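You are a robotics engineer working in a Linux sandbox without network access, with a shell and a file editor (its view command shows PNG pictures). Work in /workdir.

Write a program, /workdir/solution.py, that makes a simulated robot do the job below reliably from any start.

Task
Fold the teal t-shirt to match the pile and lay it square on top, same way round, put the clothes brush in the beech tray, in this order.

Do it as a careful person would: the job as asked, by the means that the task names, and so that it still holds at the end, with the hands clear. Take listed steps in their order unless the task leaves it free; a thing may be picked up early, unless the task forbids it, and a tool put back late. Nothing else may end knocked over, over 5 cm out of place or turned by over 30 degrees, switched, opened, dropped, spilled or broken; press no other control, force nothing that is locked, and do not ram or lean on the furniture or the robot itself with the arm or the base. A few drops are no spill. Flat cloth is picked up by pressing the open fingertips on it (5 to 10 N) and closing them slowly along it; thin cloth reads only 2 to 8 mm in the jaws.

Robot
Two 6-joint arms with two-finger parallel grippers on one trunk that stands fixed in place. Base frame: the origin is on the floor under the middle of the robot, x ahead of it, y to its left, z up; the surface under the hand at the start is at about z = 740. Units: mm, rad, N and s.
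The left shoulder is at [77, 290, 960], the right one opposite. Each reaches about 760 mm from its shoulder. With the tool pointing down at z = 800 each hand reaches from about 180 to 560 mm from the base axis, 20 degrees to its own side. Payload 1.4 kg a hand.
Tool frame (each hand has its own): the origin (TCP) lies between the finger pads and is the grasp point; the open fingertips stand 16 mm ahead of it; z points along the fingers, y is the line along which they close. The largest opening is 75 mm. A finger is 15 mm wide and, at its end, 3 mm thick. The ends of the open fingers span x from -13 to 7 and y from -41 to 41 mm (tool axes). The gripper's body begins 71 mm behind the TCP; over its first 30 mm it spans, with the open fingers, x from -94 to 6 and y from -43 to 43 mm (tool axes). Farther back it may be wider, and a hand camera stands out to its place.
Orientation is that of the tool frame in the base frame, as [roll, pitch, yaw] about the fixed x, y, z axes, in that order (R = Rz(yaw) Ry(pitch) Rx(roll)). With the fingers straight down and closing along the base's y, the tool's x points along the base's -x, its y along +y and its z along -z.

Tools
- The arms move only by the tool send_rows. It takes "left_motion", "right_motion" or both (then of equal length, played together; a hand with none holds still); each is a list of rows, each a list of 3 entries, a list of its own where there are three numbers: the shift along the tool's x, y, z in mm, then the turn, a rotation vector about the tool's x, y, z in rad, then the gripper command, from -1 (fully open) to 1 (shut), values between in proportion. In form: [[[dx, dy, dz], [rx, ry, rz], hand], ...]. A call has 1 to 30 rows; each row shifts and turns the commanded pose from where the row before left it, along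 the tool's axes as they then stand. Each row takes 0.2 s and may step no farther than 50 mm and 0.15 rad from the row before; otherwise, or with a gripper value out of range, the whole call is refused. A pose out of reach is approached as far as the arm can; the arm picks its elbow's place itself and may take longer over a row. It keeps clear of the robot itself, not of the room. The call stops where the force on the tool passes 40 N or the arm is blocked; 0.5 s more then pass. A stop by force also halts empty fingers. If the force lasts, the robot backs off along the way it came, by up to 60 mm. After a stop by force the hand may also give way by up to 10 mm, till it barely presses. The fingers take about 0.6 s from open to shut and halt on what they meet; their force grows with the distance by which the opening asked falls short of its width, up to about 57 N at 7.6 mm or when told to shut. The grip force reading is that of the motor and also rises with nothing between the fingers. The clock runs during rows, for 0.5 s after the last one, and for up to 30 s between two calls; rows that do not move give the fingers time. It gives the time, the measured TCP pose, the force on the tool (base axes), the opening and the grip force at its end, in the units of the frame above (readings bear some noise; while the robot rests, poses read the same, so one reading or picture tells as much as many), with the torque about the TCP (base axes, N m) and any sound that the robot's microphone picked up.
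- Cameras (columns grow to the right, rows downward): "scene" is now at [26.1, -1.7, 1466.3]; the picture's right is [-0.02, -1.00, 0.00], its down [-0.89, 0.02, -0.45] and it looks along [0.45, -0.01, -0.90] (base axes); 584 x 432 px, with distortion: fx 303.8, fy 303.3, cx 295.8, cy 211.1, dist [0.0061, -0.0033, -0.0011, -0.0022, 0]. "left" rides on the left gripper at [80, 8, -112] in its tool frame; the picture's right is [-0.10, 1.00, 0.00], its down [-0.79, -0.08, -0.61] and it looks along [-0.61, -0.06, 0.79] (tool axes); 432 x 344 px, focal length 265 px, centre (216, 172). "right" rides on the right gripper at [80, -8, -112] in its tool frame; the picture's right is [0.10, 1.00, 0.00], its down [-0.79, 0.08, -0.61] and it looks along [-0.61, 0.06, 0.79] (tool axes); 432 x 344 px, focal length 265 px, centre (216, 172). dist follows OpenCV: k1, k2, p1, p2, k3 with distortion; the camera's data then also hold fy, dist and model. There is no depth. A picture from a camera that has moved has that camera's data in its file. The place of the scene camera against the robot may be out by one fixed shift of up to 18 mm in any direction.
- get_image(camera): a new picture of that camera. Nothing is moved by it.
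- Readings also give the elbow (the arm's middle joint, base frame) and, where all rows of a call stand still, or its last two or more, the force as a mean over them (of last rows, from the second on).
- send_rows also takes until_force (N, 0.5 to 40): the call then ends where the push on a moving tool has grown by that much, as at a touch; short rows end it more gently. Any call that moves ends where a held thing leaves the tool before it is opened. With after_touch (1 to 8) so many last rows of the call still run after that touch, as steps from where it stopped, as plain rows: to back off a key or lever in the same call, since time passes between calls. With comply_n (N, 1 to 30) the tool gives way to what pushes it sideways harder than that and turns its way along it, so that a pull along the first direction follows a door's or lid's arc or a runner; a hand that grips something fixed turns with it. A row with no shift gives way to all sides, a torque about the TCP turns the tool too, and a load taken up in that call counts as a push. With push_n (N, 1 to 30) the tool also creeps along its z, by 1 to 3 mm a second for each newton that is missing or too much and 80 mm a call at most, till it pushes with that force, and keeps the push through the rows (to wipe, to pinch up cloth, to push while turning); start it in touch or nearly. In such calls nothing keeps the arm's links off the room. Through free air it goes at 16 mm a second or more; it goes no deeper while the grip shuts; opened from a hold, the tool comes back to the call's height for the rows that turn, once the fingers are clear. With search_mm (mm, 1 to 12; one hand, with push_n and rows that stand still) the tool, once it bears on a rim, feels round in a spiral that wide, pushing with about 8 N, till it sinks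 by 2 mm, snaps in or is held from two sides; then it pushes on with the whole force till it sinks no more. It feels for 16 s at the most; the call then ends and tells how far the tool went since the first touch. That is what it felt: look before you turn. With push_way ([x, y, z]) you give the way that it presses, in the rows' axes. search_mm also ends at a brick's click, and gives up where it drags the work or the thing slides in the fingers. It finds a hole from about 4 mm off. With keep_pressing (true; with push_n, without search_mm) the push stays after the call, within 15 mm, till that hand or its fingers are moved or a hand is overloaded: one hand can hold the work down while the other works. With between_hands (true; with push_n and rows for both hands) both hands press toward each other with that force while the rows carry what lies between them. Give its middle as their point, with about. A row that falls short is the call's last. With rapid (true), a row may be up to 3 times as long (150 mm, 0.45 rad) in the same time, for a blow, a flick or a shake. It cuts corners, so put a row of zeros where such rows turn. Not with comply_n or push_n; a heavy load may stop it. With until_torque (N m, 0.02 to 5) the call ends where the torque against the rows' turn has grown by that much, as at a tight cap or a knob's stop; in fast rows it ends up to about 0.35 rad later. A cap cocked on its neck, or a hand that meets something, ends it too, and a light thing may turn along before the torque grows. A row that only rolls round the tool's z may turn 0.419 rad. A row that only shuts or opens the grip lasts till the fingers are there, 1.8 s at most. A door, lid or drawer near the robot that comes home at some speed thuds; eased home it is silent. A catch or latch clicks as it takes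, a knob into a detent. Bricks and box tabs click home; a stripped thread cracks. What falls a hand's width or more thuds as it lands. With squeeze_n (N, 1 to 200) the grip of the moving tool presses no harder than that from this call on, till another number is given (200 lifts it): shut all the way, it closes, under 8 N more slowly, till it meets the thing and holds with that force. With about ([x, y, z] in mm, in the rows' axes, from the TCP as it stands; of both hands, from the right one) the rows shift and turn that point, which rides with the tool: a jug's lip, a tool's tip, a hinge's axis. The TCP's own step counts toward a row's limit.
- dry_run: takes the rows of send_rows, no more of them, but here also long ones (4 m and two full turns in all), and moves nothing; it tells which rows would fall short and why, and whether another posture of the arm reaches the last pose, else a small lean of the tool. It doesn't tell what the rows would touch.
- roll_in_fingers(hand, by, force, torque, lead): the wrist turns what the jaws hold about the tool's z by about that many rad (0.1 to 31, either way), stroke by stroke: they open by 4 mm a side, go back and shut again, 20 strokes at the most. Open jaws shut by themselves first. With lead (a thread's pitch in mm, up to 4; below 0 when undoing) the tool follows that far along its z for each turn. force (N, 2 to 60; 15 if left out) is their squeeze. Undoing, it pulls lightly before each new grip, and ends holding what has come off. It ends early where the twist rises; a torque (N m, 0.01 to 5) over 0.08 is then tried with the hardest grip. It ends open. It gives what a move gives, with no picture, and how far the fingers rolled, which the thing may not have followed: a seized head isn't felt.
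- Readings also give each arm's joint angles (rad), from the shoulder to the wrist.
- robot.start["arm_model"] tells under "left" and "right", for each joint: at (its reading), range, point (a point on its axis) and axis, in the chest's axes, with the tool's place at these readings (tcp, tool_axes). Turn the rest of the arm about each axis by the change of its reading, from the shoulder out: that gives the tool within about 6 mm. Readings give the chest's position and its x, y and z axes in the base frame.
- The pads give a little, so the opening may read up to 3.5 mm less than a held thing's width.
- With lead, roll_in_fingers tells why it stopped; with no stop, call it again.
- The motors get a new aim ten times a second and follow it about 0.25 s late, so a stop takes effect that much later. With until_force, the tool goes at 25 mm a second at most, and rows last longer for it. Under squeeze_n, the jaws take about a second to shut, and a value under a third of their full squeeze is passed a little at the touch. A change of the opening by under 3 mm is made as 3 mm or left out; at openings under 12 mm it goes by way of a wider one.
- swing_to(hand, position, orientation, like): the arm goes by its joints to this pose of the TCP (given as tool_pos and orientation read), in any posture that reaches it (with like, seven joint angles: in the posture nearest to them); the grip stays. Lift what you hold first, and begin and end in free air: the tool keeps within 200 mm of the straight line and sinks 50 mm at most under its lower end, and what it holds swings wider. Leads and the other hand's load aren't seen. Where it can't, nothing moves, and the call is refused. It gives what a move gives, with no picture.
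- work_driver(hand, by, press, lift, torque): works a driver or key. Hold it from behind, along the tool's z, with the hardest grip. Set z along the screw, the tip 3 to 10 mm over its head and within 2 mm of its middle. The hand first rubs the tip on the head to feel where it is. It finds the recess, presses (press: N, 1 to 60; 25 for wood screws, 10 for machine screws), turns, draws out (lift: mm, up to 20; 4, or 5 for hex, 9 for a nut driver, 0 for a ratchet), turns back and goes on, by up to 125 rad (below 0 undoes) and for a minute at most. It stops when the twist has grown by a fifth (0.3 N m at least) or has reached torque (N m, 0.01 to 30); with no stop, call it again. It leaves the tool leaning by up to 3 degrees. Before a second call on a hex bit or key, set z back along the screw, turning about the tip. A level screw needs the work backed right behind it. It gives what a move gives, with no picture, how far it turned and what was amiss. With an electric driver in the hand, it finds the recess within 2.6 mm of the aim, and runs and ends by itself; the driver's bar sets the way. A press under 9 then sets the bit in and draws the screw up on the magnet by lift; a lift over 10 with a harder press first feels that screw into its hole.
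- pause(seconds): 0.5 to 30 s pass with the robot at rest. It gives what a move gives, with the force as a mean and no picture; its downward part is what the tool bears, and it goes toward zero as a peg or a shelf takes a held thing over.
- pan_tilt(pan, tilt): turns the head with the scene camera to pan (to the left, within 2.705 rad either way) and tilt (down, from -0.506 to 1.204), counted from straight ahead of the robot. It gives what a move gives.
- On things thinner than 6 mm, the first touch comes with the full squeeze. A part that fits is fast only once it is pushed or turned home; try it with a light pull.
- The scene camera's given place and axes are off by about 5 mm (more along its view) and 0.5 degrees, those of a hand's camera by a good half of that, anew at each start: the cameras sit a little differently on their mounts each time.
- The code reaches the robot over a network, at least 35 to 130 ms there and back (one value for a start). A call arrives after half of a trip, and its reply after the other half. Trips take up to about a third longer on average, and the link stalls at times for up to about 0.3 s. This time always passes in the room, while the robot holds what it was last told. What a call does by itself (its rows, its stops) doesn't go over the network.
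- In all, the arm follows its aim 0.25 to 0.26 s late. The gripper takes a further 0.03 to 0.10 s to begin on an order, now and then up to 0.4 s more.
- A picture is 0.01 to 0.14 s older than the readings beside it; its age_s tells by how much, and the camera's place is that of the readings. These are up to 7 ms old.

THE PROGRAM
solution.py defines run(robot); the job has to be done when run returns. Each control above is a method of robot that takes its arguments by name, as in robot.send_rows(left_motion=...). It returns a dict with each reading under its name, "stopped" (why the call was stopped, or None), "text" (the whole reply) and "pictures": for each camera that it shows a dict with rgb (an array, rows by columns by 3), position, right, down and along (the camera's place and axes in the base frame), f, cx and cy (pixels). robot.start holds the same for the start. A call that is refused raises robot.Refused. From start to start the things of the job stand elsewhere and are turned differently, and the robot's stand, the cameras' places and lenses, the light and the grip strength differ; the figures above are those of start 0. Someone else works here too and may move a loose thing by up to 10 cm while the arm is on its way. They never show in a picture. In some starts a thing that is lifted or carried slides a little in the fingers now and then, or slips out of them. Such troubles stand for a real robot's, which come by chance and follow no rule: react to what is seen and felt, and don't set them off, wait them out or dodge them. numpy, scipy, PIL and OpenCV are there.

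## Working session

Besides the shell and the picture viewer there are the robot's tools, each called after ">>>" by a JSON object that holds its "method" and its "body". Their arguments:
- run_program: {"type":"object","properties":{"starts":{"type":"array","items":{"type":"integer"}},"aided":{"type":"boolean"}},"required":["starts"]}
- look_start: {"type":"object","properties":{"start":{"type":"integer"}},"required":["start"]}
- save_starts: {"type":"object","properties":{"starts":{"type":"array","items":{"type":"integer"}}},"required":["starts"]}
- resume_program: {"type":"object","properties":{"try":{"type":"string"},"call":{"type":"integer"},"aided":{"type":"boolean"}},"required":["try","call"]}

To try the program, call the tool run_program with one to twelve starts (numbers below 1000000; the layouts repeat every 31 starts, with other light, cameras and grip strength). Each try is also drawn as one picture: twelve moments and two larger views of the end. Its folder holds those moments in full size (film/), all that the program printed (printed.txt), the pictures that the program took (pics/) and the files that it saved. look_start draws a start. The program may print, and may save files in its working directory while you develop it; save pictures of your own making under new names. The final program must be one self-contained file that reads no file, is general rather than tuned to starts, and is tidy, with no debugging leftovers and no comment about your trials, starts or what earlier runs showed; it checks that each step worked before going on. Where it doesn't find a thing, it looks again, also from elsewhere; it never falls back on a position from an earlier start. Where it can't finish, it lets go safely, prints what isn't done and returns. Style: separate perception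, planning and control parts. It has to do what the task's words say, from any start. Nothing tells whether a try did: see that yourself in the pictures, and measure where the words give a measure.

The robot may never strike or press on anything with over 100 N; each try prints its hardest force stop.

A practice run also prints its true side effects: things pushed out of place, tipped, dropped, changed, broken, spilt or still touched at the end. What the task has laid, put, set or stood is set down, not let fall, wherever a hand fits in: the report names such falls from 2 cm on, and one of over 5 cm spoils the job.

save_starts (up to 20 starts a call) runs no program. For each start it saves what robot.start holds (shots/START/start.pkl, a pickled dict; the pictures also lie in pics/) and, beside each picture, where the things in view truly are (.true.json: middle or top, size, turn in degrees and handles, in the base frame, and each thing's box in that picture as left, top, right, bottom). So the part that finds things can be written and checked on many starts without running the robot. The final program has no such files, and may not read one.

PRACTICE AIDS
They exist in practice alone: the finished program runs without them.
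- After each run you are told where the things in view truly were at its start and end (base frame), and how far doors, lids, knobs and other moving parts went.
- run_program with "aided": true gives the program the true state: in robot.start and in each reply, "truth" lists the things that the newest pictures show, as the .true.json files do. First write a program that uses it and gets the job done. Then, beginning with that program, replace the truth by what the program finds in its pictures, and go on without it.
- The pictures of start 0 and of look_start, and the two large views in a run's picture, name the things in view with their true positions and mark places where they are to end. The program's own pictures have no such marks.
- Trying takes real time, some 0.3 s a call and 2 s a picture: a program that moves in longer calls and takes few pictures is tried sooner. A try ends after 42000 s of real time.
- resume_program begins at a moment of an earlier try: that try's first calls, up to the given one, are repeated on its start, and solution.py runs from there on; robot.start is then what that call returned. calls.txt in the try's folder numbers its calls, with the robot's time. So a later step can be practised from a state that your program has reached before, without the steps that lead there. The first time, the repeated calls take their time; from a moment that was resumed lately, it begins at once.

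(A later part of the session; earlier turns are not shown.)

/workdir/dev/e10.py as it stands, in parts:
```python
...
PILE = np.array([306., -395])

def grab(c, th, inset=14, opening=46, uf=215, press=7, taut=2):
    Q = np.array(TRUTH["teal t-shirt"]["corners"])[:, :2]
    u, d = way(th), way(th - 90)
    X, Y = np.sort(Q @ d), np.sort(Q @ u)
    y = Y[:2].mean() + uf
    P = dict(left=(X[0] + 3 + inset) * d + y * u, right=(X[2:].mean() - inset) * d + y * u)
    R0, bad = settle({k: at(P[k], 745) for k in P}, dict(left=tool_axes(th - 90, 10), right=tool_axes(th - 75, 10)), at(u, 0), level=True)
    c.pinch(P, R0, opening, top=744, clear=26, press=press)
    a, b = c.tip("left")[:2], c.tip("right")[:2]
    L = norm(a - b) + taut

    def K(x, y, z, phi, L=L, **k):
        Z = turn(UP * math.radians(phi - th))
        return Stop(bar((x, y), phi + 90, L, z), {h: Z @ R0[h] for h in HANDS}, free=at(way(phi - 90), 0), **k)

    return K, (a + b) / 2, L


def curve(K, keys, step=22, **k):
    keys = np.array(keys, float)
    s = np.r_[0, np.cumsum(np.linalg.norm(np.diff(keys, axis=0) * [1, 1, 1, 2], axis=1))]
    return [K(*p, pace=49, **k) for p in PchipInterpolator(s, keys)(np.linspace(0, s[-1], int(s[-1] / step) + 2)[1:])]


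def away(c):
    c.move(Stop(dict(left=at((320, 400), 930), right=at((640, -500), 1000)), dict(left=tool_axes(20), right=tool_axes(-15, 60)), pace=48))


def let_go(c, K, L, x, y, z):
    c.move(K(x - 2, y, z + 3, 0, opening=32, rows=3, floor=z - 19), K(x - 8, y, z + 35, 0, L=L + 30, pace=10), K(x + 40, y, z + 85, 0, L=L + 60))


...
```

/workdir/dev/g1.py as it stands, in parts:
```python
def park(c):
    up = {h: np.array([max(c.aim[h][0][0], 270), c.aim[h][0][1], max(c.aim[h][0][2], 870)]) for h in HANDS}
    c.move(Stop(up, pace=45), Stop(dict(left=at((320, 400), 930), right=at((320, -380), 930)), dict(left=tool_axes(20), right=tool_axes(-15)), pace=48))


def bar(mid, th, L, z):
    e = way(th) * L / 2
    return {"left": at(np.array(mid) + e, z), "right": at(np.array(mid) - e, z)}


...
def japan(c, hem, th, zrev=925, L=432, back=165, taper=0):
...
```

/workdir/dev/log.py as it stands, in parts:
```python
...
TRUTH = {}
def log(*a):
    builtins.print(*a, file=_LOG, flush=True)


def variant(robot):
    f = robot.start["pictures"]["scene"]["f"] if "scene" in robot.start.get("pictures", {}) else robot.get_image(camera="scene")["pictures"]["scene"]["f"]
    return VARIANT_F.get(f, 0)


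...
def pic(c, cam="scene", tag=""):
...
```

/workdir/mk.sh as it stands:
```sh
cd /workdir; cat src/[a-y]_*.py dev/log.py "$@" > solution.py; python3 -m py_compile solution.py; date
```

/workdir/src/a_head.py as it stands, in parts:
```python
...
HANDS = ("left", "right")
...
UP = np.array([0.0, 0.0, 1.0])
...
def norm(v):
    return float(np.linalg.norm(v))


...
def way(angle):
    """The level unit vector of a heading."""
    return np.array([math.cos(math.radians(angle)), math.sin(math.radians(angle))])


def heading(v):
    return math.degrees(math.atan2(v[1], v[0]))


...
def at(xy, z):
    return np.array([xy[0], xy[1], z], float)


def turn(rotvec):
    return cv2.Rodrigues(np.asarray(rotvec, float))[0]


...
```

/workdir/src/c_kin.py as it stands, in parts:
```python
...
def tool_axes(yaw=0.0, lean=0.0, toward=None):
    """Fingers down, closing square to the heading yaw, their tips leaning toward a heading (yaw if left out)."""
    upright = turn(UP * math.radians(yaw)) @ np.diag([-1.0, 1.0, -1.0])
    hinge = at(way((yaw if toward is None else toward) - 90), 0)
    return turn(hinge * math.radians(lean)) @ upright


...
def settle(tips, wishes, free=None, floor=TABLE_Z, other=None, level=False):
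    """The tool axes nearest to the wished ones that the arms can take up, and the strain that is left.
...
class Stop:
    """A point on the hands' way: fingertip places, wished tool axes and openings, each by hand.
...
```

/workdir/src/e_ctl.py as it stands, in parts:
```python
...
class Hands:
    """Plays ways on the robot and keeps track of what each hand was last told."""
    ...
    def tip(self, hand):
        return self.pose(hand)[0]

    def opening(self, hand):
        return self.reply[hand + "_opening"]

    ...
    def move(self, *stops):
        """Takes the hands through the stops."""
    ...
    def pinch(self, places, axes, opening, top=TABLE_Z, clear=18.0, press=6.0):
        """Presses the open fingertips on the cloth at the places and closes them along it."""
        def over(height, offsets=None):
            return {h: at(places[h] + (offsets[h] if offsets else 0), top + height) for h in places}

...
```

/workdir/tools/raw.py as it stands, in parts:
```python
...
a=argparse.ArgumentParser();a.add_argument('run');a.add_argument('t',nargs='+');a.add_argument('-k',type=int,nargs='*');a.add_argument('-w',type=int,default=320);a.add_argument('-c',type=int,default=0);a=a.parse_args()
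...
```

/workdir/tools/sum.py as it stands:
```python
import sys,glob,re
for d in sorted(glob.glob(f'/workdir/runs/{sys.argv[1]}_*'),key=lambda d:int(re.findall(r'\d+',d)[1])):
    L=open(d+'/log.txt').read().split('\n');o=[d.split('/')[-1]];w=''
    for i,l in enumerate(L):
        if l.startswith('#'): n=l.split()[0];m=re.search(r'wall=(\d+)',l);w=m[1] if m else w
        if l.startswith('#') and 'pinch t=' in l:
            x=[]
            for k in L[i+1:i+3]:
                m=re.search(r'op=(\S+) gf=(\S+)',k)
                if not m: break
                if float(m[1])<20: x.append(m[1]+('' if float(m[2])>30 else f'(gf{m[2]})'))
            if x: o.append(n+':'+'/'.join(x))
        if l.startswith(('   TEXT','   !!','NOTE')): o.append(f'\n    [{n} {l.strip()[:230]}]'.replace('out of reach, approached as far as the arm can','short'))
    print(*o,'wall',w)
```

```bash
cd /workdir; python3 tools/sum.py 015 | grep -v strain | cut -c1-200; python3 tools/raw.py 015 pulled:170,520,-320,30,760 swept:150,520,-450,-80,780 end:150,500,-560,-210,800 -k 0 31 62 93 -w 380; cp v/a.png v/b.png;  python3 tools/raw.py 015 end:150,500,-560,-210,800 -k 124 155 186 217 -w 380; python3 -c "
import cv2,numpy as np
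cv2.imwrite('v/a.png',np.vstack([cv2.imread('v/b.png'),cv2.imread('v/a.png')]))"; grep -hA1 "pic scene [pe]" runs/015_start{0,31,62,93,124,155,186,217}/log.txt | grep truth | cut -c9-230
```

```text
015_start0 #5:3.1 #8:2.7 #16:3.7/3.1 
    [#23 NOTE grip 5.8 [ 350. -269.] -9] wall 743
015_start31 #5:3.0 #8:3.0 #16:4.1/2.2 
    [#23 NOTE grip 4.3 [ 356. -254.] -7] wall 745
015_start62 #5:3.2 #8:2.9 #16:3.5/2.9 
    [#23 TEXT ['stops so far: 1, the hardest at 40 N', 'stopped in row 14 (right hand): the force on the tool passed its limit at 40 N (the readings are from after the stop); the commanded pose is now
    [#24 TEXT ['stops so far: 1, the hardest at 40 N']] 
    [#24 NOTE grip 4.1 [ 350. -258.] -8] 
    [#26 TEXT ['stops so far: 1, the hardest at 40 N']] 
    [#28 TEXT ['stops so far: 1, the hardest at 40 N']] 
    [#29 TEXT ['stops so far: 1, the hardest at 40 N']] 
    [#30 TEXT ['stops so far: 1, the hardest at 40 N']] wall 763
015_start93 #5:3.2 #8:3.1 #16:3.8/2.3 
    [#23 NOTE grip 5.0 [ 353. -269.] -9] wall 737
015_start124 #5:3.1 #8:2.8 #16:3.9/3.1 wall 785
015_start155 #5:3.3 #8:3.0 #16:2.4/3.0 wall 624
015_start186 #5:3.0 #8:2.6 #16:4.8/3.7 wall 699
015_start217 #5:3.1 #8:2.9 #16:3.6/2.9 wall 672
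 c [340, -163, 755] own [[365, -131, 741], [361, -215, 741], [422, -150, 741], [406, -178, 746]] neck [475, -156, 742] top 781.0 open 0.31 cor [[464, -287], [447, -36], [237, -55], [238, -251]]
 c [305, -367, 796] own [[373, -284, 753], [324, -428, 783], [383, -364, 783], [370, -381, 789]] neck [432, -373, 776] top 831.0 open 0.28 cor [[251, -468], [428, -476], [400, -248], [213, -254]]
 c [348, -144, 754] own [[389, -111, 742], [408, -216, 751], [422, -125, 741], [422, -133, 747]] neck [480, -136, 742] top 778.0 open 0.33 cor [[237, -239], [474, -268], [442, -9], [239, -46]]
 c [318, -362, 791] own [[414, -306, 777], [361, -443, 798], [391, -359, 782], [391, -359, 788]] neck [435, -384, 762] top 830.0 open 0.29 cor [[234, -443], [417, -501], [429, -256], [220, -252]]
 c [343, -149, 754] own [[352, -119, 741], [418, -216, 748], [408, -131, 741], [414, -151, 752]] neck [475, -156, 742] top 777.0 open 0.33 cor [[232, -242], [467, -274], [446, -17], [242, -43]]
 c [311, -360, 787] own [[336, -307, 741], [378, -425, 795], [370, -342, 788], [371, -355, 795]] neck [427, -365, 779] top 822.0 open 0.26 cor [[250, -466], [422, -468], [411, -262], [216, -264]]
 c [348, -151, 754] own [[383, -115, 741], [384, -210, 741], [433, -154, 741], [419, -147, 753]] neck [472, -145, 742] top 779.0 open 0.32 cor [[251, -253], [462, -287], [435, -16], [244, -50]]
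 c [315, -356, 785] own [[361, -287, 753], [376, -409, 783], [393, -374, 791], [372, -351, 794]] neck [427, -375, 777] top 826.0 open 0.27 cor [[265, -467], [400, -499], [411, -246], [221, -250]]
 c [360, -341, 792] own [[344, -256, 741], [420, -312, 788], [414, -293, 785], [438, -326, 790]] neck [482, -312, 765] top 841.0 open 0.27 cor [[306, -477], [508, -423], [424, -208], [254, -282]]
 c [307, -383, 795] own [[349, -280, 770], [372, -372, 790], [373, -350, 791], [386, -389, 794]] neck [434, -396, 772] top 823.0 open 0.31 cor [[430, -509], [408, -261], [206, -297], [207, -489]]
 c [362, -348, 788] own [[410, -241, 743], [459, -396, 764], [443, -328, 770], [431, -312, 782]] neck [483, -311, 764] top 836.0 open 0.3 cor [[306, -478], [505, -451], [406, -193], [250, -278]]
 c [311, -388, 792] own [[400, -289, 774], [397, -466, 787], [399, -395, 782], [388, -372, 786]] neck [435, -395, 767] top 817.0 open 0.32 cor [[197, -479], [426, -523], [404, -248], [198, -301]]
 c [359, -351, 794] own [[360, -272, 742], [405, -320, 790], [425, -320, 778], [423, -374, 791]] neck [489, -327, 761] top 841.0 open 0.29 cor [[293, -470], [507, -449], [445, -235], [257, -269]]
 c [301, -386, 794] own [[342, -284, 770], [353, -366, 790], [375, -368, 782], [360, -422, 792]] neck [435, -391, 770] top 821.0 open 0.31 cor [[428, -516], [424, -289], [199, -288], [197, -486]]
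 c [369, -356, 789] own [[421, -235, 741], [453, -381, 762], [453, -368, 768], [438, -319, 771]] neck [491, -346, 753] top 836.0 open 0.33 cor [[294, -485], [499, -488], [425, -203], [260, -279]]
 c [312, -392, 789] own [[397, -287, 757], [400, -434, 789], [400, -422, 791], [395, -368, 786]] neck [434, -410, 769] top 817.0 open 0.33 cor [[413, -538], [400, -253], [200, -304], [209, -502]]
```

View /workdir/v/a.png

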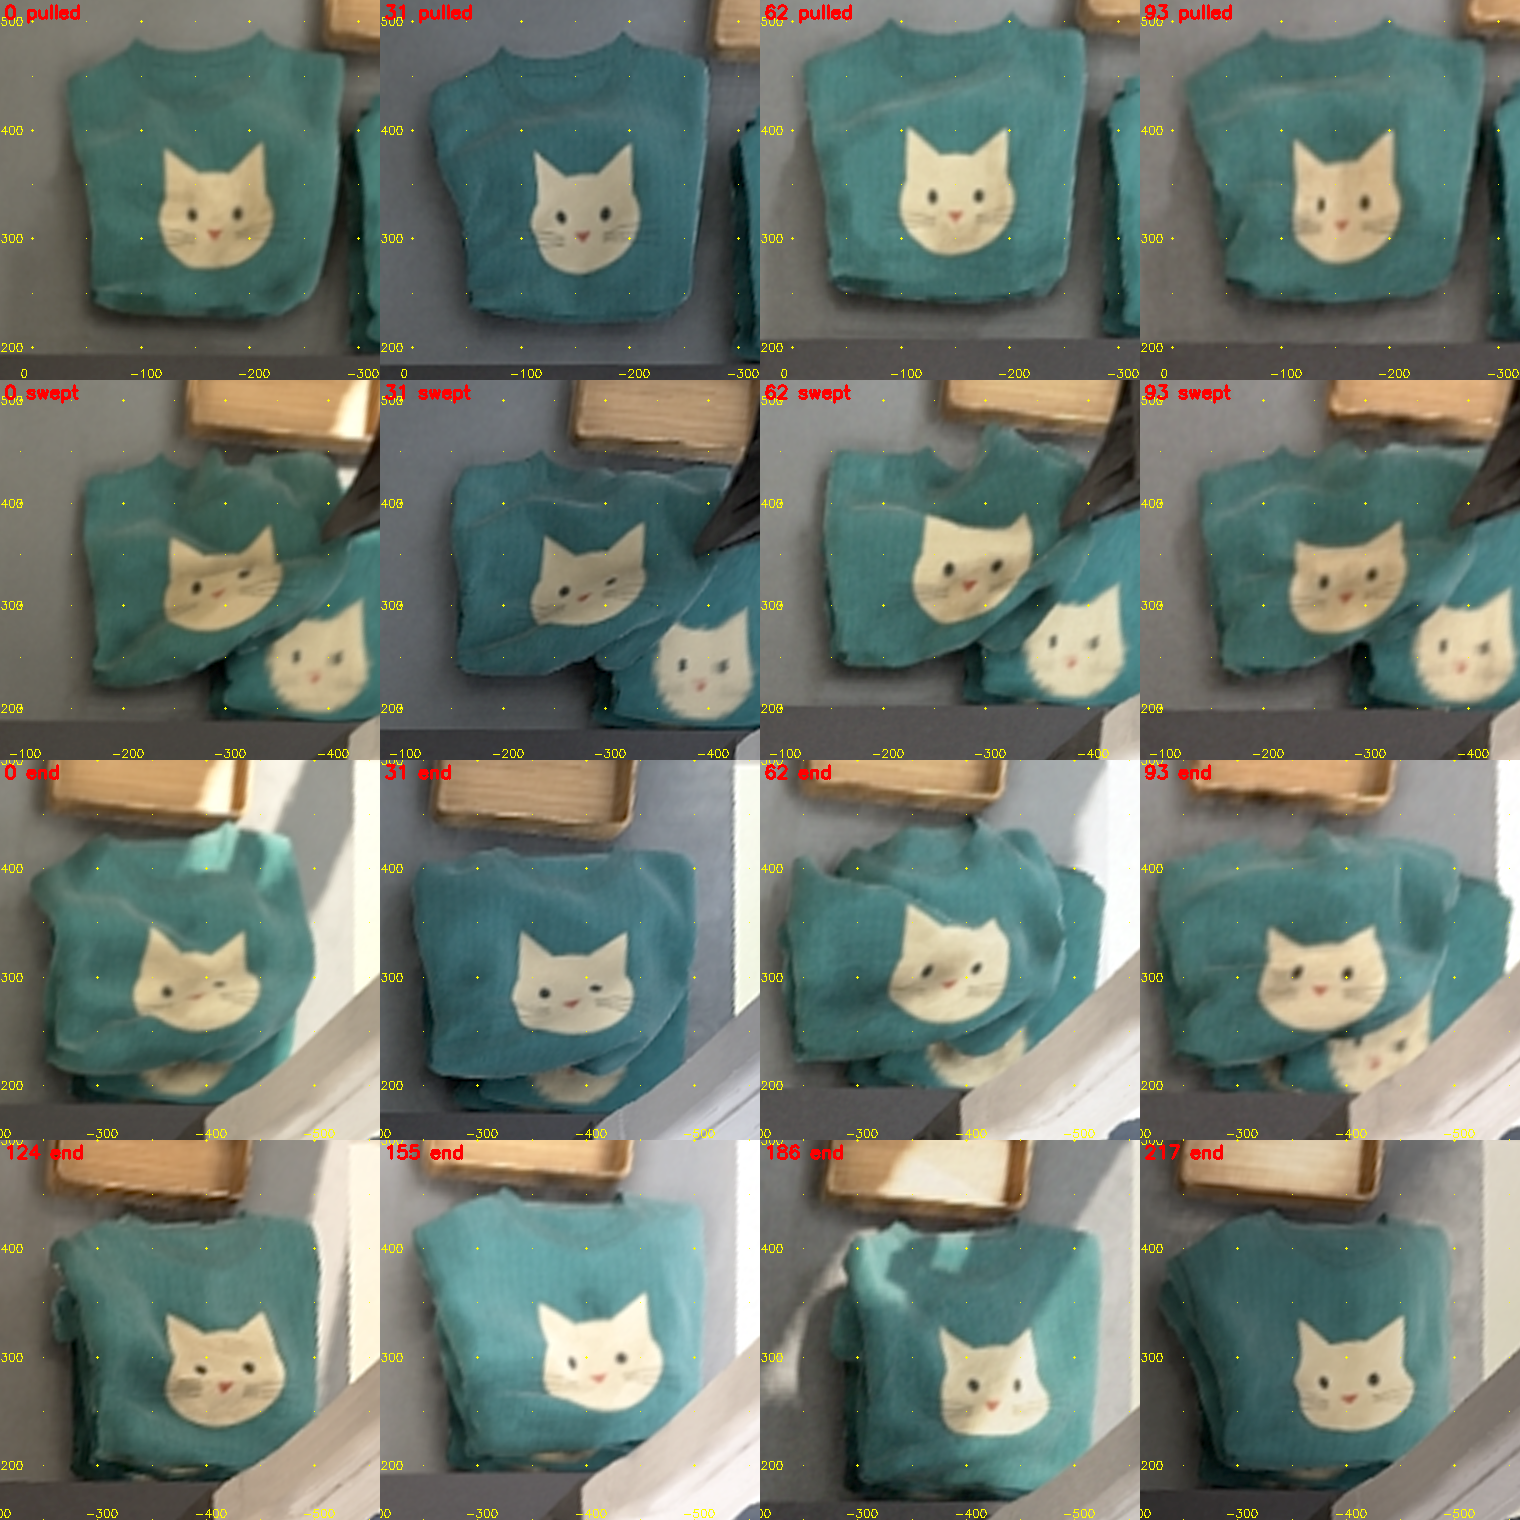

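```bash
cd /workdir
python3 - <<'EOF'
s=open('dev/e10.py').read()
s=s[:s.index("def grab(")]+s[s.index("def curve("):s.index("def let_go(")]
s+='''def grab(c, mid, th, span, opening=46, press=7, taut=2, top=744):
    P = {h: p[:2] for h, p in bar(mid, th + 90, span, 0).items()}
    R0, bad = settle({k: at(P[k], 745) for k in P}, dict(left=tool_axes(th - 90, 10), right=tool_axes(th - 75, 10)), at(way(th), 0), level=True)
    c.pinch(P, R0, opening, top=top, clear=26, press=press)
    a, b = c.tip("left")[:2], c.tip("right")[:2]
    L = norm(a - b) + taut

    def K(x, y, z, phi, L=L, **k):
        Z = turn(UP * math.radians(phi - th))
        return Stop(bar((x, y), phi + 90, L, z), {h: Z @ R0[h] for h in HANDS}, free=at(way(phi - 90), 0), **k)

    return K, (a + b) / 2, L


def diagonal(c, u1, z2, top, phi, uf=220, inset=11):
    th = 80
    japan(c, np.array([330., -70]), th, back=172)
    Q = np.array(TRUTH["teal t-shirt"]["corners"])[:, :2]
    u, d = way(th), way(th - 90)
    X, Y = np.sort(Q @ d), np.sort(Q @ u)
    lo, hi = X[0] + 3, X[2:].mean()
    hem = (lo + hi) / 2 * d + Y[:2].mean() * u
    span = hi - lo - 2 * inset
    K, m, L = grab(c, hem + u1 * u, th, span, opening=38)
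    F = lambda s, h: (*(m - s * u), 740 + h, th)
    c.move(K(*F(5, 25), pace=10), *curve(K, [F(5, 25), F(0.4 * u1, u1), F(u1, u1 + 18), F(1.6 * u1, 0.8 * u1), F(2 * u1, 24)], 18))
    c.move(K(*F(2 * u1, 26), opening=32, rows=3), K(*F(2 * u1 + 6, 55), L=L + 20, pace=10), K(*F(2 * u1 - 20, 85), L=L + 20))
    pic(c, tag="cuff")
    K, m, L = grab(c, hem + (uf - 2 * u1) * u, th, span, top=746)
    px, py = PILE
    t = PILE + top
    c.move(K(*(m - 8 * u), 765, th, pace=10), *curve(K, [(*(m - 8 * u), 765, th), (*(m + 0.4 * (t - m)), z2 - 10, th - 6), (*t, z2, phi),
                                                      (*(0.5 * (t + PILE) + [-20, -15]), z2 + 5, 0.55 * phi), (px - 30, py + 15, 826, 0.2 * phi)], 20))
    pic(c, tag="pulled")
    c.move(*curve(K, [(px - 30, py + 15, 826, 0.2 * phi), (px - 65, py - 5, 820, -6), (px - 106, py, 803, 0)], 14, floor=781))
    x, y, z = px - 106, py, 803
    c.move(K(x - 2, y, z + 3, 0, opening=32, rows=3, floor=z - 19), K(x - 8, y, z + 35, 0, L=L + 30, pace=10), K(x + 40, y, z + 85, 0, L=L + 60))
    away(c)
    pic(c, tag="end")


def run(robot):
    v = variant(robot)
    log("variant", v)
    c = Hands(robot)
    try:
        park(c)
        B = lambda xy, z, o=None, **k: Stop({"left": at(xy, z)}, {"left": tool_axes(24)}, o, **k)
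        c.move(B((303, 333), 820, 75), B((303, 333), 752, pace=15))
        c.move(B((303, 333), 752, 0), B((303, 333), 800, pace=15), B((270, 520), 800), B((270, 520), 752, pace=12), B((270, 520), 752, 75), B((270, 520), 850), B((320, 400), 930))
        diagonal(c, [70, 90][v % 2], [822, 845, 845][v // 2], [(170, 190), (170, 190), (210, 170)][v // 2], [50, 50, 35][v // 2])
    except Trouble:
        pic(c, tag="abort")
'''
s=s.replace("right=at((640, -500), 1000)), dict(left=tool_axes(20), right=tool_axes(-15, 60))","right=at((300, -480), 960)), dict(left=tool_axes(20), right=tool_axes(-35))")
open('dev/e11.py','w').write(s)
EOF
sh mk.sh dev/g1.py dev/e11.py; python3 tools/fake.py 0 155 | grep -E "!!|Error|end|NOTE|strip"
```

```text
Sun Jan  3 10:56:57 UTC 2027
#14 pic scene strip
   !! strain 0.04 {'left': [353.0, -21.0, 815.0], 'right': [535.0, -53.0, 815.0]}
#27 pic scene end
#41 pic scene strip
   !! PLATE call 48 left 10 [333. -34. 722.]
#55 pic scene end
```

>>> {"method": "run_program", "body": {"starts": [0,31,62,93,124,155], "aided": true}}

```text
start 0: the program ran to its end; ended at 92 s after 28 calls; force stops 0; side effects: none; picture: runs/016_start0/film.png
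truly, at the start (base frame, mm): teal t-shirt middle [384.0, 37.0, 747.0], its own corners (two of the hem, then the upper outer ends) [[220.0, 198.0, 742.0], [202.0, -86.0, 742.0], [418.0, -202.0, 743.0], [496.0, 262.0, 743.0]], the middle of its top edge [573.0, 9.0, 746.0], 67% lying open; clothes brush middle [303.0, 333.0, 756.0], turned 114.0 degrees; tee tray top [519.0, -367.0, 745.0], turned -95.0 degrees; folded teal t-shirt middle [306.0, -395.0, 771.0], turned -91.0 degrees; folded teal t-shirt middle [303.0, -392.0, 750.0], turned -93.0 degrees
truly, at the end (base frame, mm): teal t-shirt middle [286.0, -387.0, 794.0], its own corners (two of the hem, then the upper outer ends) [[352.0, -288.0, 766.0], [340.0, -431.0, 794.0], [337.0, -340.0, 785.0], [348.0, -442.0, 798.0]], the middle of its top edge [424.0, -407.0, 783.0], 30% lying open; clothes brush middle [274.0, 520.0, 756.0], turned 113.0 degrees; tee tray top [519.0, -367.0, 745.0], turned -95.0 degrees; folded teal t-shirt middle [306.0, -395.0, 771.0], turned -91.0 degrees; folded teal t-shirt middle [303.0, -392.0, 750.0], turned -93.0 degrees; wheel knob middle [420.0, 530.0, 749.0], turned -90.0 degrees; yellow slider middle [422.0, 602.0, 757.0], turned -102.0 degrees; beech tray middle [519.0, -367.0, 752.0], turned -95.0 degrees; red slider middle [422.0, 685.0, 757.0], turned -82.0 degrees; blue slider middle [422.0, 768.0, 757.0], turned -85.0 degrees; treat wheel middle [520.0, 730.0, 749.0], turned -90.0 degrees

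start 31: the program ran to its end; ended at 89 s after 27 calls; force stops 0; side effects: none; picture: runs/016_start31/film.png
truly, at the start (base frame, mm): teal t-shirt middle [384.0, 37.0, 747.0], its own corners (two of the hem, then the upper outer ends) [[220.0, 198.0, 742.0], [202.0, -86.0, 742.0], [418.0, -202.0, 743.0], [496.0, 262.0, 743.0]], the middle of its top edge [573.0, 9.0, 746.0], 67% lying open; clothes brush middle [303.0, 333.0, 756.0], turned 114.0 degrees; tee tray top [519.0, -367.0, 745.0], turned -95.0 degrees; folded teal t-shirt middle [306.0, -395.0, 771.0], turned -91.0 degrees; folded teal t-shirt middle [303.0, -392.0, 750.0], turned -93.0 degrees; beech tray middle [519.0, -367.0, 752.0], turned -95.0 degrees
truly, at the end (base frame, mm): teal t-shirt middle [319.0, -421.0, 789.0], its own corners (two of the hem, then the upper outer ends) [[365.0, -240.0, 744.0], [368.0, -392.0, 797.0], [395.0, -405.0, 789.0], [354.0, -514.0, 787.0]], the middle of its top edge [435.0, -513.0, 757.0], 33% lying open; clothes brush middle [272.0, 520.0, 756.0], turned 111.0 degrees; tee tray top [519.0, -367.0, 745.0], turned -95.0 degrees; folded teal t-shirt middle [289.0, -404.0, 771.0], turned -97.0 degrees; folded teal t-shirt middle [300.0, -396.0, 750.0], turned -94.0 degrees; wheel knob middle [420.0, 530.0, 749.0], turned -90.0 degrees; yellow slider middle [422.0, 602.0, 757.0], turned -102.0 degrees; beech tray middle [519.0, -367.0, 752.0], turned -95.0 degrees; red slider middle [422.0, 685.0, 757.0], turned -82.0 degrees; blue slider middle [422.0, 768.0, 757.0], turned -85.0 degrees; treat wheel middle [520.0, 730.0, 749.0], turned -90.0 degrees

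start 62: the program ran to its end; ended at 88 s after 28 calls; force stops 0; side effects: none; picture: runs/016_start62/film.png
truly, at the start (base frame, mm): teal t-shirt middle [384.0, 37.0, 747.0], its own corners (two of the hem, then the upper outer ends) [[220.0, 198.0, 742.0], [202.0, -86.0, 742.0], [418.0, -202.0, 743.0], [496.0, 262.0, 743.0]], the middle of its top edge [573.0, 9.0, 746.0], 67% lying open; clothes brush middle [303.0, 333.0, 756.0], turned 114.0 degrees; tee tray top [519.0, -367.0, 745.0], turned -95.0 degrees; folded teal t-shirt middle [306.0, -395.0, 771.0], turned -91.0 degrees; folded teal t-shirt middle [303.0, -392.0, 750.0], turned -93.0 degrees; beech tray middle [519.0, -367.0, 752.0], turned -95.0 degrees; wheel knob middle [420.0, 530.0, 749.0], turned -90.0 degrees
truly, at the end (base frame, mm): teal t-shirt middle [321.0, -440.0, 782.0], its own corners (two of the hem, then the upper outer ends) [[347.0, -234.0, 742.0], [362.0, -390.0, 792.0], [411.0, -451.0, 783.0], [361.0, -519.0, 749.0]], the middle of its top edge [442.0, -537.0, 742.0], 36% lying open; clothes brush middle [272.0, 528.0, 756.0], turned 118.0 degrees; tee tray top [519.0, -367.0, 745.0], turned -95.0 degrees; folded teal t-shirt middle [306.0, -395.0, 771.0], turned -91.0 degrees; folded teal t-shirt middle [303.0, -392.0, 750.0], turned -93.0 degrees; wheel knob middle [420.0, 530.0, 749.0], turned -90.0 degrees; yellow slider middle [422.0, 602.0, 757.0], turned -102.0 degrees; beech tray middle [519.0, -367.0, 752.0], turned -95.0 degrees; red slider middle [422.0, 685.0, 757.0], turned -82.0 degrees; blue slider middle [422.0, 768.0, 757.0], turned -85.0 degrees; treat wheel middle [520.0, 730.0, 749.0], turned -90.0 degrees

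start 93: the program ran to its end; ended at 8 s after 4 calls; force stops 0; side effects: clothes brush was let fall 4 cm into its place; picture: runs/016_start93/film.png
truly, at the start (base frame, mm): teal t-shirt middle [384.0, 37.0, 747.0], its own corners (two of the hem, then the upper outer ends) [[220.0, 198.0, 742.0], [202.0, -86.0, 742.0], [418.0, -202.0, 743.0], [496.0, 262.0, 743.0]], the middle of its top edge [573.0, 9.0, 746.0], 67% lying open; clothes brush middle [303.0, 333.0, 756.0], turned 114.0 degrees; tee tray top [519.0, -367.0, 745.0], turned -95.0 degrees; folded teal t-shirt middle [306.0, -395.0, 771.0], turned -91.0 degrees; folded teal t-shirt middle [303.0, -392.0, 750.0], turned -93.0 degrees; beech tray middle [519.0, -367.0, 752.0], turned -95.0 degrees
truly, at the end (base frame, mm): teal t-shirt middle [384.0, 37.0, 747.0], its own corners (two of the hem, then the upper outer ends) [[220.0, 198.0, 742.0], [202.0, -86.0, 742.0], [418.0, -202.0, 743.0], [496.0, 262.0, 743.0]], the middle of its top edge [573.0, 9.0, 746.0], 67% lying open; clothes brush middle [287.0, 400.0, 756.0], turned 143.0 degrees; tee tray top [519.0, -367.0, 745.0], turned -95.0 degrees; wheel knob middle [420.0, 530.0, 749.0], turned -90.0 degrees; folded teal t-shirt middle [306.0, -395.0, 771.0], turned -91.0 degrees; folded teal t-shirt middle [303.0, -392.0, 750.0], turned -93.0 degrees; red slider middle [422.0, 685.0, 757.0], turned -82.0 degrees; stop peg middle [495.0, 630.0, 755.0], turned -90.0 degrees; beech tray middle [519.0, -367.0, 752.0], turned -95.0 degrees; blue slider middle [422.0, 768.0, 757.0], turned -85.0 degrees

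start 124: the program ran to its end; ended at 96 s after 28 calls; force stops 0; side effects: none; picture: runs/016_start124/film.png
truly, at the start (base frame, mm): teal t-shirt middle [384.0, 37.0, 747.0], its own corners (two of the hem, then the upper outer ends) [[220.0, 198.0, 742.0], [202.0, -86.0, 742.0], [418.0, -202.0, 743.0], [496.0, 262.0, 743.0]], the middle of its top edge [573.0, 9.0, 746.0], 67% lying open; clothes brush middle [303.0, 333.0, 756.0], turned 114.0 degrees; tee tray top [519.0, -367.0, 745.0], turned -95.0 degrees; folded teal t-shirt middle [306.0, -395.0, 771.0], turned -91.0 degrees; folded teal t-shirt middle [303.0, -392.0, 750.0], turned -93.0 degrees; beech tray middle [519.0, -367.0, 752.0], turned -95.0 degrees; wheel knob middle [420.0, 530.0, 749.0], turned -90.0 degrees
truly, at the end (base frame, mm): teal t-shirt middle [291.0, -378.0, 794.0], its own corners (two of the hem, then the upper outer ends) [[370.0, -242.0, 749.0], [355.0, -395.0, 793.0], [354.0, -344.0, 789.0], [351.0, -430.0, 800.0]], the middle of its top edge [424.0, -384.0, 783.0], 30% lying open; clothes brush middle [270.0, 521.0, 756.0], turned 114.0 degrees; tee tray top [519.0, -367.0, 745.0], turned -95.0 degrees; folded teal t-shirt middle [306.0, -395.0, 771.0], turned -91.0 degrees; folded teal t-shirt middle [303.0, -392.0, 750.0], turned -93.0 degrees; wheel knob middle [420.0, 530.0, 749.0], turned -90.0 degrees; yellow slider middle [422.0, 602.0, 757.0], turned -102.0 degrees; beech tray middle [519.0, -367.0, 752.0], turned -95.0 degrees; red slider middle [422.0, 685.0, 757.0], turned -82.0 degrees; blue slider middle [422.0, 768.0, 757.0], turned -85.0 degrees; treat wheel middle [520.0, 730.0, 749.0], turned -90.0 degrees

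start 155: the program ran to its end; ended at 97 s after 28 calls; force stops 0; side effects: none; picture: runs/016_start155/film.png
truly, at the start (base frame, mm): teal t-shirt middle [384.0, 37.0, 747.0], its own corners (two of the hem, then the upper outer ends) [[220.0, 198.0, 742.0], [202.0, -86.0, 742.0], [418.0, -202.0, 743.0], [496.0, 262.0, 743.0]], the middle of its top edge [573.0, 9.0, 746.0], 67% lying open; clothes brush middle [303.0, 333.0, 756.0], turned 114.0 degrees; tee tray top [519.0, -367.0, 745.0], turned -95.0 degrees; folded teal t-shirt middle [306.0, -395.0, 771.0], turned -91.0 degrees; folded teal t-shirt middle [303.0, -392.0, 750.0], turned -93.0 degrees; beech tray middle [519.0, -367.0, 752.0], turned -95.0 degrees
truly, at the end (base frame, mm): teal t-shirt middle [311.0, -416.0, 792.0], its own corners (two of the hem, then the upper outer ends) [[324.0, -228.0, 748.0], [320.0, -363.0, 800.0], [377.0, -392.0, 783.0], [349.0, -501.0, 788.0]], the middle of its top edge [415.0, -510.0, 745.0], 31% lying open; clothes brush middle [272.0, 521.0, 756.0], turned 114.0 degrees; tee tray top [519.0, -367.0, 745.0], turned -95.0 degrees; folded teal t-shirt middle [288.0, -408.0, 771.0], turned -93.0 degrees; folded teal t-shirt middle [299.0, -397.0, 750.0], turned -95.0 degrees; wheel knob middle [420.0, 530.0, 749.0], turned -90.0 degrees; yellow slider middle [422.0, 602.0, 757.0], turned -102.0 degrees; beech tray middle [519.0, -367.0, 752.0], turned -95.0 degrees; red slider middle [422.0, 685.0, 757.0], turned -82.0 degrees; blue slider middle [422.0, 768.0, 757.0], turned -85.0 degrees; treat wheel middle [520.0, 730.0, 749.0], turned -90.0 degrees
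```

```bash
cd /workdir; python3 tools/sum.py 016 | grep -v strain | cut -c1-250; python3 tools/raw.py 016 cuff:250,700,-250,380,755 pulled:200,600,-560,-160,780 end:150,500,-560,-210,800 -k 0 31 62 124 155 -w 360;  grep -hA1 "pic scene [cp]" runs/016_start{0,31,62,124,155}/log.txt | grep truth | cut -c9-230; grep -A2 "^#2[0-4] " runs/016_start62/log.txt | cut -c1-150
```

```text
016_start0 #5:3.1 #8:2.7 #16:3.7/2.4 #21:4.4/3.7 wall 560
016_start31 #5:3.2 #8:3.0 #16:2.7/2.7 
016_start62 #5:3.2 #8:2.9 #16:0.0(gf7)/2.0 #21:0.6(gf1)/3.5 wall 488
016_start93 
    [#3 TEXT ['stopped in row 10 (left hand): the held thing left the tool; the commanded pose is now the measured one']] wall 6
016_start124 #5:3.4 #8:2.8 #16:2.8/1.7 #21:5.3/2.8 wall 577
016_start155 #5:3.3 #8:2.7 
 c [442, 0, 748] own [[376, -137, 742], [561, -181, 742], [389, 117, 741], [502, 120, 745]] neck [480, 207, 742] top 774.0 open 0.49 cor [[532, -213], [570, 191], [370, 209], [326, -168]]
 c [351, -351, 793] own [[377, -245, 746], [412, -378, 793], [389, -291, 785], [424, -392, 793]] neck [486, -344, 759] top 837.0 open 0.29 cor [[274, -458], [505, -433], [448, -247], [259, -276]]
 c [434, -32, 750] own [[320, -108, 742], [484, -219, 742], [383, 83, 741], [504, 79, 745]] neck [469, 171, 742] top 791.0 open 0.45 cor [[491, -236], [561, 156], [358, 172], [309, -175]]
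 c [385, -379, 787] own [[366, -191, 743], [430, -335, 778], [450, -345, 765], [433, -458, 767]] neck [519, -445, 760] top 835.0 open 0.32 cor [[493, -524], [539, -342], [334, -191], [287, -472]]
 c [477, 23, 748] own [[385, -200, 742], [492, -217, 741], [451, 157, 741], [561, 126, 745]] neck [549, 224, 742] top 792.0 open 0.5 cor [[505, -224], [637, 188], [444, 248], [323, -184]]
 c [392, -401, 784] own [[369, -280, 742], [421, -339, 790], [476, -385, 765], [448, -485, 765]] neck [534, -484, 748] top 836.0 open 0.35 cor [[493, -567], [562, -392], [306, -233], [285, -465]]
 c [438, 9, 749] own [[348, -101, 742], [461, -166, 741], [386, 123, 741], [502, 122, 745]] neck [475, 212, 742] top 780.0 open 0.46 cor [[498, -202], [567, 196], [373, 214], [311, -149]]
 c [355, -345, 794] own [[393, -200, 742], [421, -347, 791], [409, -296, 786], [424, -384, 796]] neck [483, -326, 765] top 849.0 open 0.28 cor [[274, -456], [498, -424], [393, -200], [254, -276]]
 c [437, -27, 749] own [[305, -99, 743], [463, -199, 741], [385, 88, 741], [504, 83, 745]] neck [475, 174, 742] top 785.0 open 0.45 cor [[505, -231], [565, 158], [365, 176], [305, -177]]
 c [382, -387, 790] own [[360, -195, 742], [387, -334, 798], [437, -356, 764], [427, -464, 775]] neck [514, -470, 764] top 835.0 open 0.31 cor [[480, -541], [540, -357], [360, -195], [280, -465]]
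#20 grab>pinch t=65.6 wall=338 
    l tip=[346. -10. 777.] err=[-0. -4.  5.] rot=1 z=[ 0.52 -0.16 -0.84] y=[ 0.29  0.96 -0.01] F=[-2.  1.  2.] op=45.8 gf=0
    r tip=[536. -37. 777.] err=[1. 2. 5.] rot=1 z=[ 0.22  0.05 -0.97] y=[-0.11  0.99  0.02] F=[-6. -3.  0.] op=45.8 gf=0
#21 grab>pinch t=69.8 wall=369 
    l tip=[343.  -5. 747.] err=[  9. -14.  15.] rot=3 z=[ 0.5  -0.15 -0.85] y=[0.29 0.96 0.  ] F=[-0.  1.  5.] op=0.6 gf=1
    r tip=[533. -38. 747.] err=[10.  8. 19.] rot=3 z=[ 0.2   0.03 -0.98] y=[-0.1   0.99  0.01] F=[3. 2. 7.] op=3.5 gf=57
#22 diagonal t=74.0 wall=405 
    l tip=[ 400. -138.  848.] err=[ 1. -1.  3.] rot=1 z=[ 0.39 -0.38 -0.84] y=[0.7  0.71 0.  ] F=[-5.  4. -0.] op=0.3 gf=0
    r tip=[ 548. -256.  837.] err=[-4.  4. -8.] rot=2 z=[ 0.18 -0.08 -0.98] y=[ 0.36  0.93 -0.01] F=[ 4.  1. -1.] op=3.5 gf=57
#23 diagonal t=77.6 wall=439 
    l tip=[ 263. -286.  832.] err=[ 4. -2.  6.] rot=1 z=[ 0.05 -0.54 -0.84] y=[1.   0.08 0.  ] F=[-1.  3.  0.] op=0.3 gf=0
    r tip=[ 294. -473.  824.] err=[ 1.  3. -2.] rot=1 z=[ 0.09 -0.19 -0.98] y=[ 0.89  0.45 -0.01] F=[ 4. -1. -0.] op=3.2 gf=57
#24 pic scene pulled
   truth c [392, -401, 784] own [[369, -280, 742], [421, -339, 790], [476, -385, 765], [448, -485, 765]] neck [534, -484, 748] top 836.0 open 0.35 cor
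#25 diagonal t=80.5 wall=470 
```

View /workdir/v/a.png

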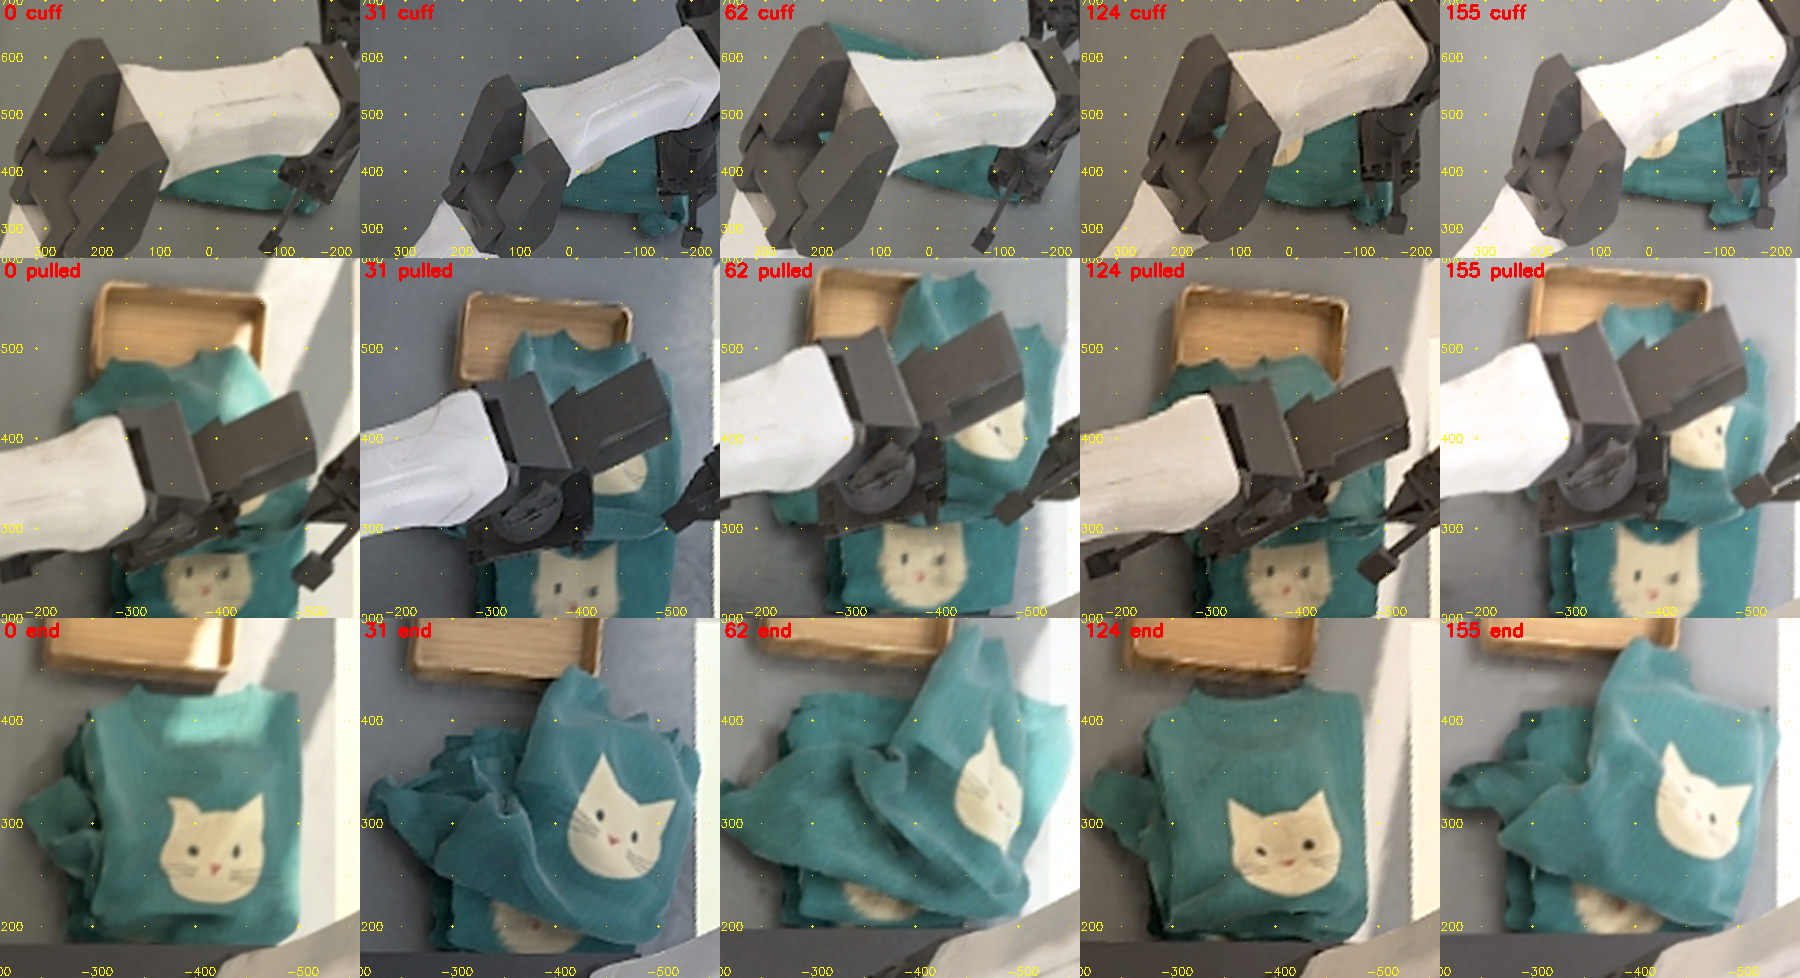

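```bash
cd /workdir
python3 - <<'EOF'
s=open('src/e_ctl.py').read()
s=s.replace('''        def over(height, offsets=None):
            return''','''        places = {h: places[h] + axes[h][:2, 0] * np.clip(30 * axes[h][2, 0], -7, 7) for h in places}

        def over(height, offsets=None):
            return''')
open('src/e_ctl.py','w').write(s)
s=open('dev/e11.py').read()
s=s[:s.index("def diagonal(")]
open('dev/g2.py','w').write(s)
EOF
cat >> dev/g2.py <<'EOF'
def rect(th):
    Q = np.array(TRUTH["teal t-shirt"]["corners"])[:, :2]
    u, d = way(th), way(th - 90)
    Q = Q[np.argsort(Q @ u)]
    return [q[np.argsort(q @ d)] for q in (Q[:2], Q[2:])]


def brush_away(c):
    B = lambda xy, z, o=None, **k: Stop({"left": at(xy, z)}, {"left": tool_axes(24)}, o, **k)
    c.move(B((303, 333), 820, 75), B((303, 333), 752, pace=15))
    try:
        c.move(B((303, 333), 752, 0), B((303, 333), 752, rows=5), B((303, 333), 765, pace=15), B((260, 560), 765), B((260, 560), 752, pace=12))
    except Trouble:
        pass
    p = c.tip("left")[:2]
    c.move(B(p, 755, 75), B(p, 850), B((320, 400), 930))
EOF
cat > dev/e12.py <<'EOF'


def halve(c, th, u1, H, uf=228, inset=15):
    global FAKE
    u, d = way(th), way(th - 90)
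    a, b = rect(th)
    th = heading(b.mean(0) - a.mean(0))
    u = way(th)
    W = (norm(a[1] - a[0]) + norm(b[1] - b[0])) / 2
    K, m, L = grab(c, a.mean(0) + u1 * u, th, W - 2 * inset, opening=42)
    F = lambda s, h: (*(m - s * u), 740 + h, th)
    end = 2 * u1 - 25
    c.move(K(*F(5, 25), pace=10), *curve(K, [F(5, 25), F(0.35 * u1, 0.8 * H), F(0.95 * u1, H), F(1.5 * u1, 0.75 * H), F(end, 24)], 20))
    c.move(K(*F(end, 26), opening=32, rows=3), K(*F(end + 6, 55), L=L + 20, pace=10), K(*F(end - 20, 95), L=L + 40))
    park(c)
    FAKE = [at(m - (end + 12) * u + s * u + t * d, 742) for s in (0, 290) for t in (-105, 105)]
    pic(c, tag="cuff")
    K, m, L = grab(c, m - (end - (uf - u1) + 14) * u, th, W - 2 * inset - 4, opening=34, top=750, press=5)
    end = 2 * (uf - u1) - 10
    c.move(K(*F(3, 32), pace=10), *curve(K, [F(3, 32), F(0.4 * end, 85), F(0.8 * end, 60), F(end, 26)], 14))
    c.move(K(*F(end, 28), opening=32, rows=3), K(*F(end + 6, 58), L=L + 20, pace=10), K(*F(end - 20, 95), L=L + 40))
    park(c)
    FAKE = [at(m - (end + 12) * u + s * u + t * d, 742) for s in (0, 225) for t in (-105, 105)]
    pic(c, tag="packet")


def carry(c, th, depth, tilt, gap=12, ride=8):
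    a, b = rect(th)
    th = heading(b.mean(0) - a.mean(0))
    u = way(th)
    L = norm(b[1] - b[0]) - 40
    inner = bar(b.mean(0) - depth * u, th + 90, L, 740 + ride)
    R0, bad = settle(inner, dict(left=tool_axes(th - 90, 10), right=tool_axes(th - 80, 10)), at(u, 0), level=True)

    def S(o, t, dz=0, **k):
        R = {h: turn(at(way(th - 90), 0) * math.radians(-t)) @ R0[h] for h in HANDS}
        return Stop({h: inner[h] + R[h][:, 1] * o / 2 + UP * dz for h in HANDS}, R, k.pop("jaw", o), **k)

    o0 = depth + gap
    t0 = math.degrees(math.asin((ride + 2) / o0))
    c.move(S(o0, t0, 90, pace=48), S(o0, t0, 35, pace=18))
    for h in HANDS:
        inner[h][:2] += np.clip(0.6 * (c.aim[h][0] - c.tip(h))[:2], -6, 6)
    c.move(S(o0, t0, 4, pace=6), S(o0, t0, 2, press=4), *[S(o, t, dz, press=5) for o, t, dz in zip(np.linspace(o0, 14, 7)[1:], np.linspace(t0, tilt, 7)[1:], np.linspace(0, -4, 6))],
           S(8, tilt, -3, jaw=0, press=4), S(8, tilt, 0, jaw=0, rows=4, press=3))
    log("NOTE grips", c.opening("left"), c.opening("right"))
    p, q = c.tip("left")[:2], c.tip("right")[:2]
    m, L = (p + q) / 2, norm(p - q) + 2

    def K(x, y, z, phi, L=L, t=0, **k):
        Z = turn(UP * math.radians(phi - th))
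        return Stop(bar((x, y), phi + 90, L, z), {h: Z @ turn(at(way(th - 90), 0) * math.radians(-t)) @ R0[h] for h in HANDS}, free=at(way(phi - 90), 0), **k)

    px, py = PILE
    c.move(K(*m, 775, th, t=tilt / 2, pace=10), *curve(K, [(*m, 775, th), (*(m - 50 * u), 890, th), (*(m - 130 * u), 1000, th - 10), (px + 30, py + 170, 1035, 35), (px - 75, py, 1030, 0)], 20))
    pic(c, tag="hang")
    c.move(*curve(K, [(px - 75, py, 1030, 0), (px - 85, py, 985, 0), (px + 10, py, 935, 0), (px + 75, py, 850, 0), (px + 92, py, 797, 0)], 16, floor=781))
    x, y, z = px + 92, py, 797
    c.move(K(x + 4, y, z + 3, 0, opening=36, rows=3, floor=781), K(x + 12, y, z + 40, 0, L=L + 20, pace=10), K(x - 20, y + 10, z + 90, 0, L=L + 60))
    away(c)
    pic(c, tag="end")


def run(robot):
    v = variant(robot)
    log("variant", v)
    c = Hands(robot)
    try:
        park(c)
        brush_away(c)
        japan(c, np.array([310., -15]), 80, back=172)
        halve(c, 80, *[(150, 135), (150, 150), (170, 155), (170, 170)][v % 4])
        carry(c, 80, [30, 42][v // 2 % 2], [12, 35][v // 4])
    except Trouble:
        pic(c, tag="abort")
EOF
sh mk.sh dev/g1.py dev/g2.py dev/e12.py; python3 tools/fake.py 0 217 | grep -E "!!|Error|end|NOTE|strip"
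```

```text
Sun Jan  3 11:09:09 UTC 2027
#15 pic scene strip
NOTE grips 3 3
#37 pic scene end
#52 pic scene strip
NOTE grips 3 3
#74 pic scene end
```

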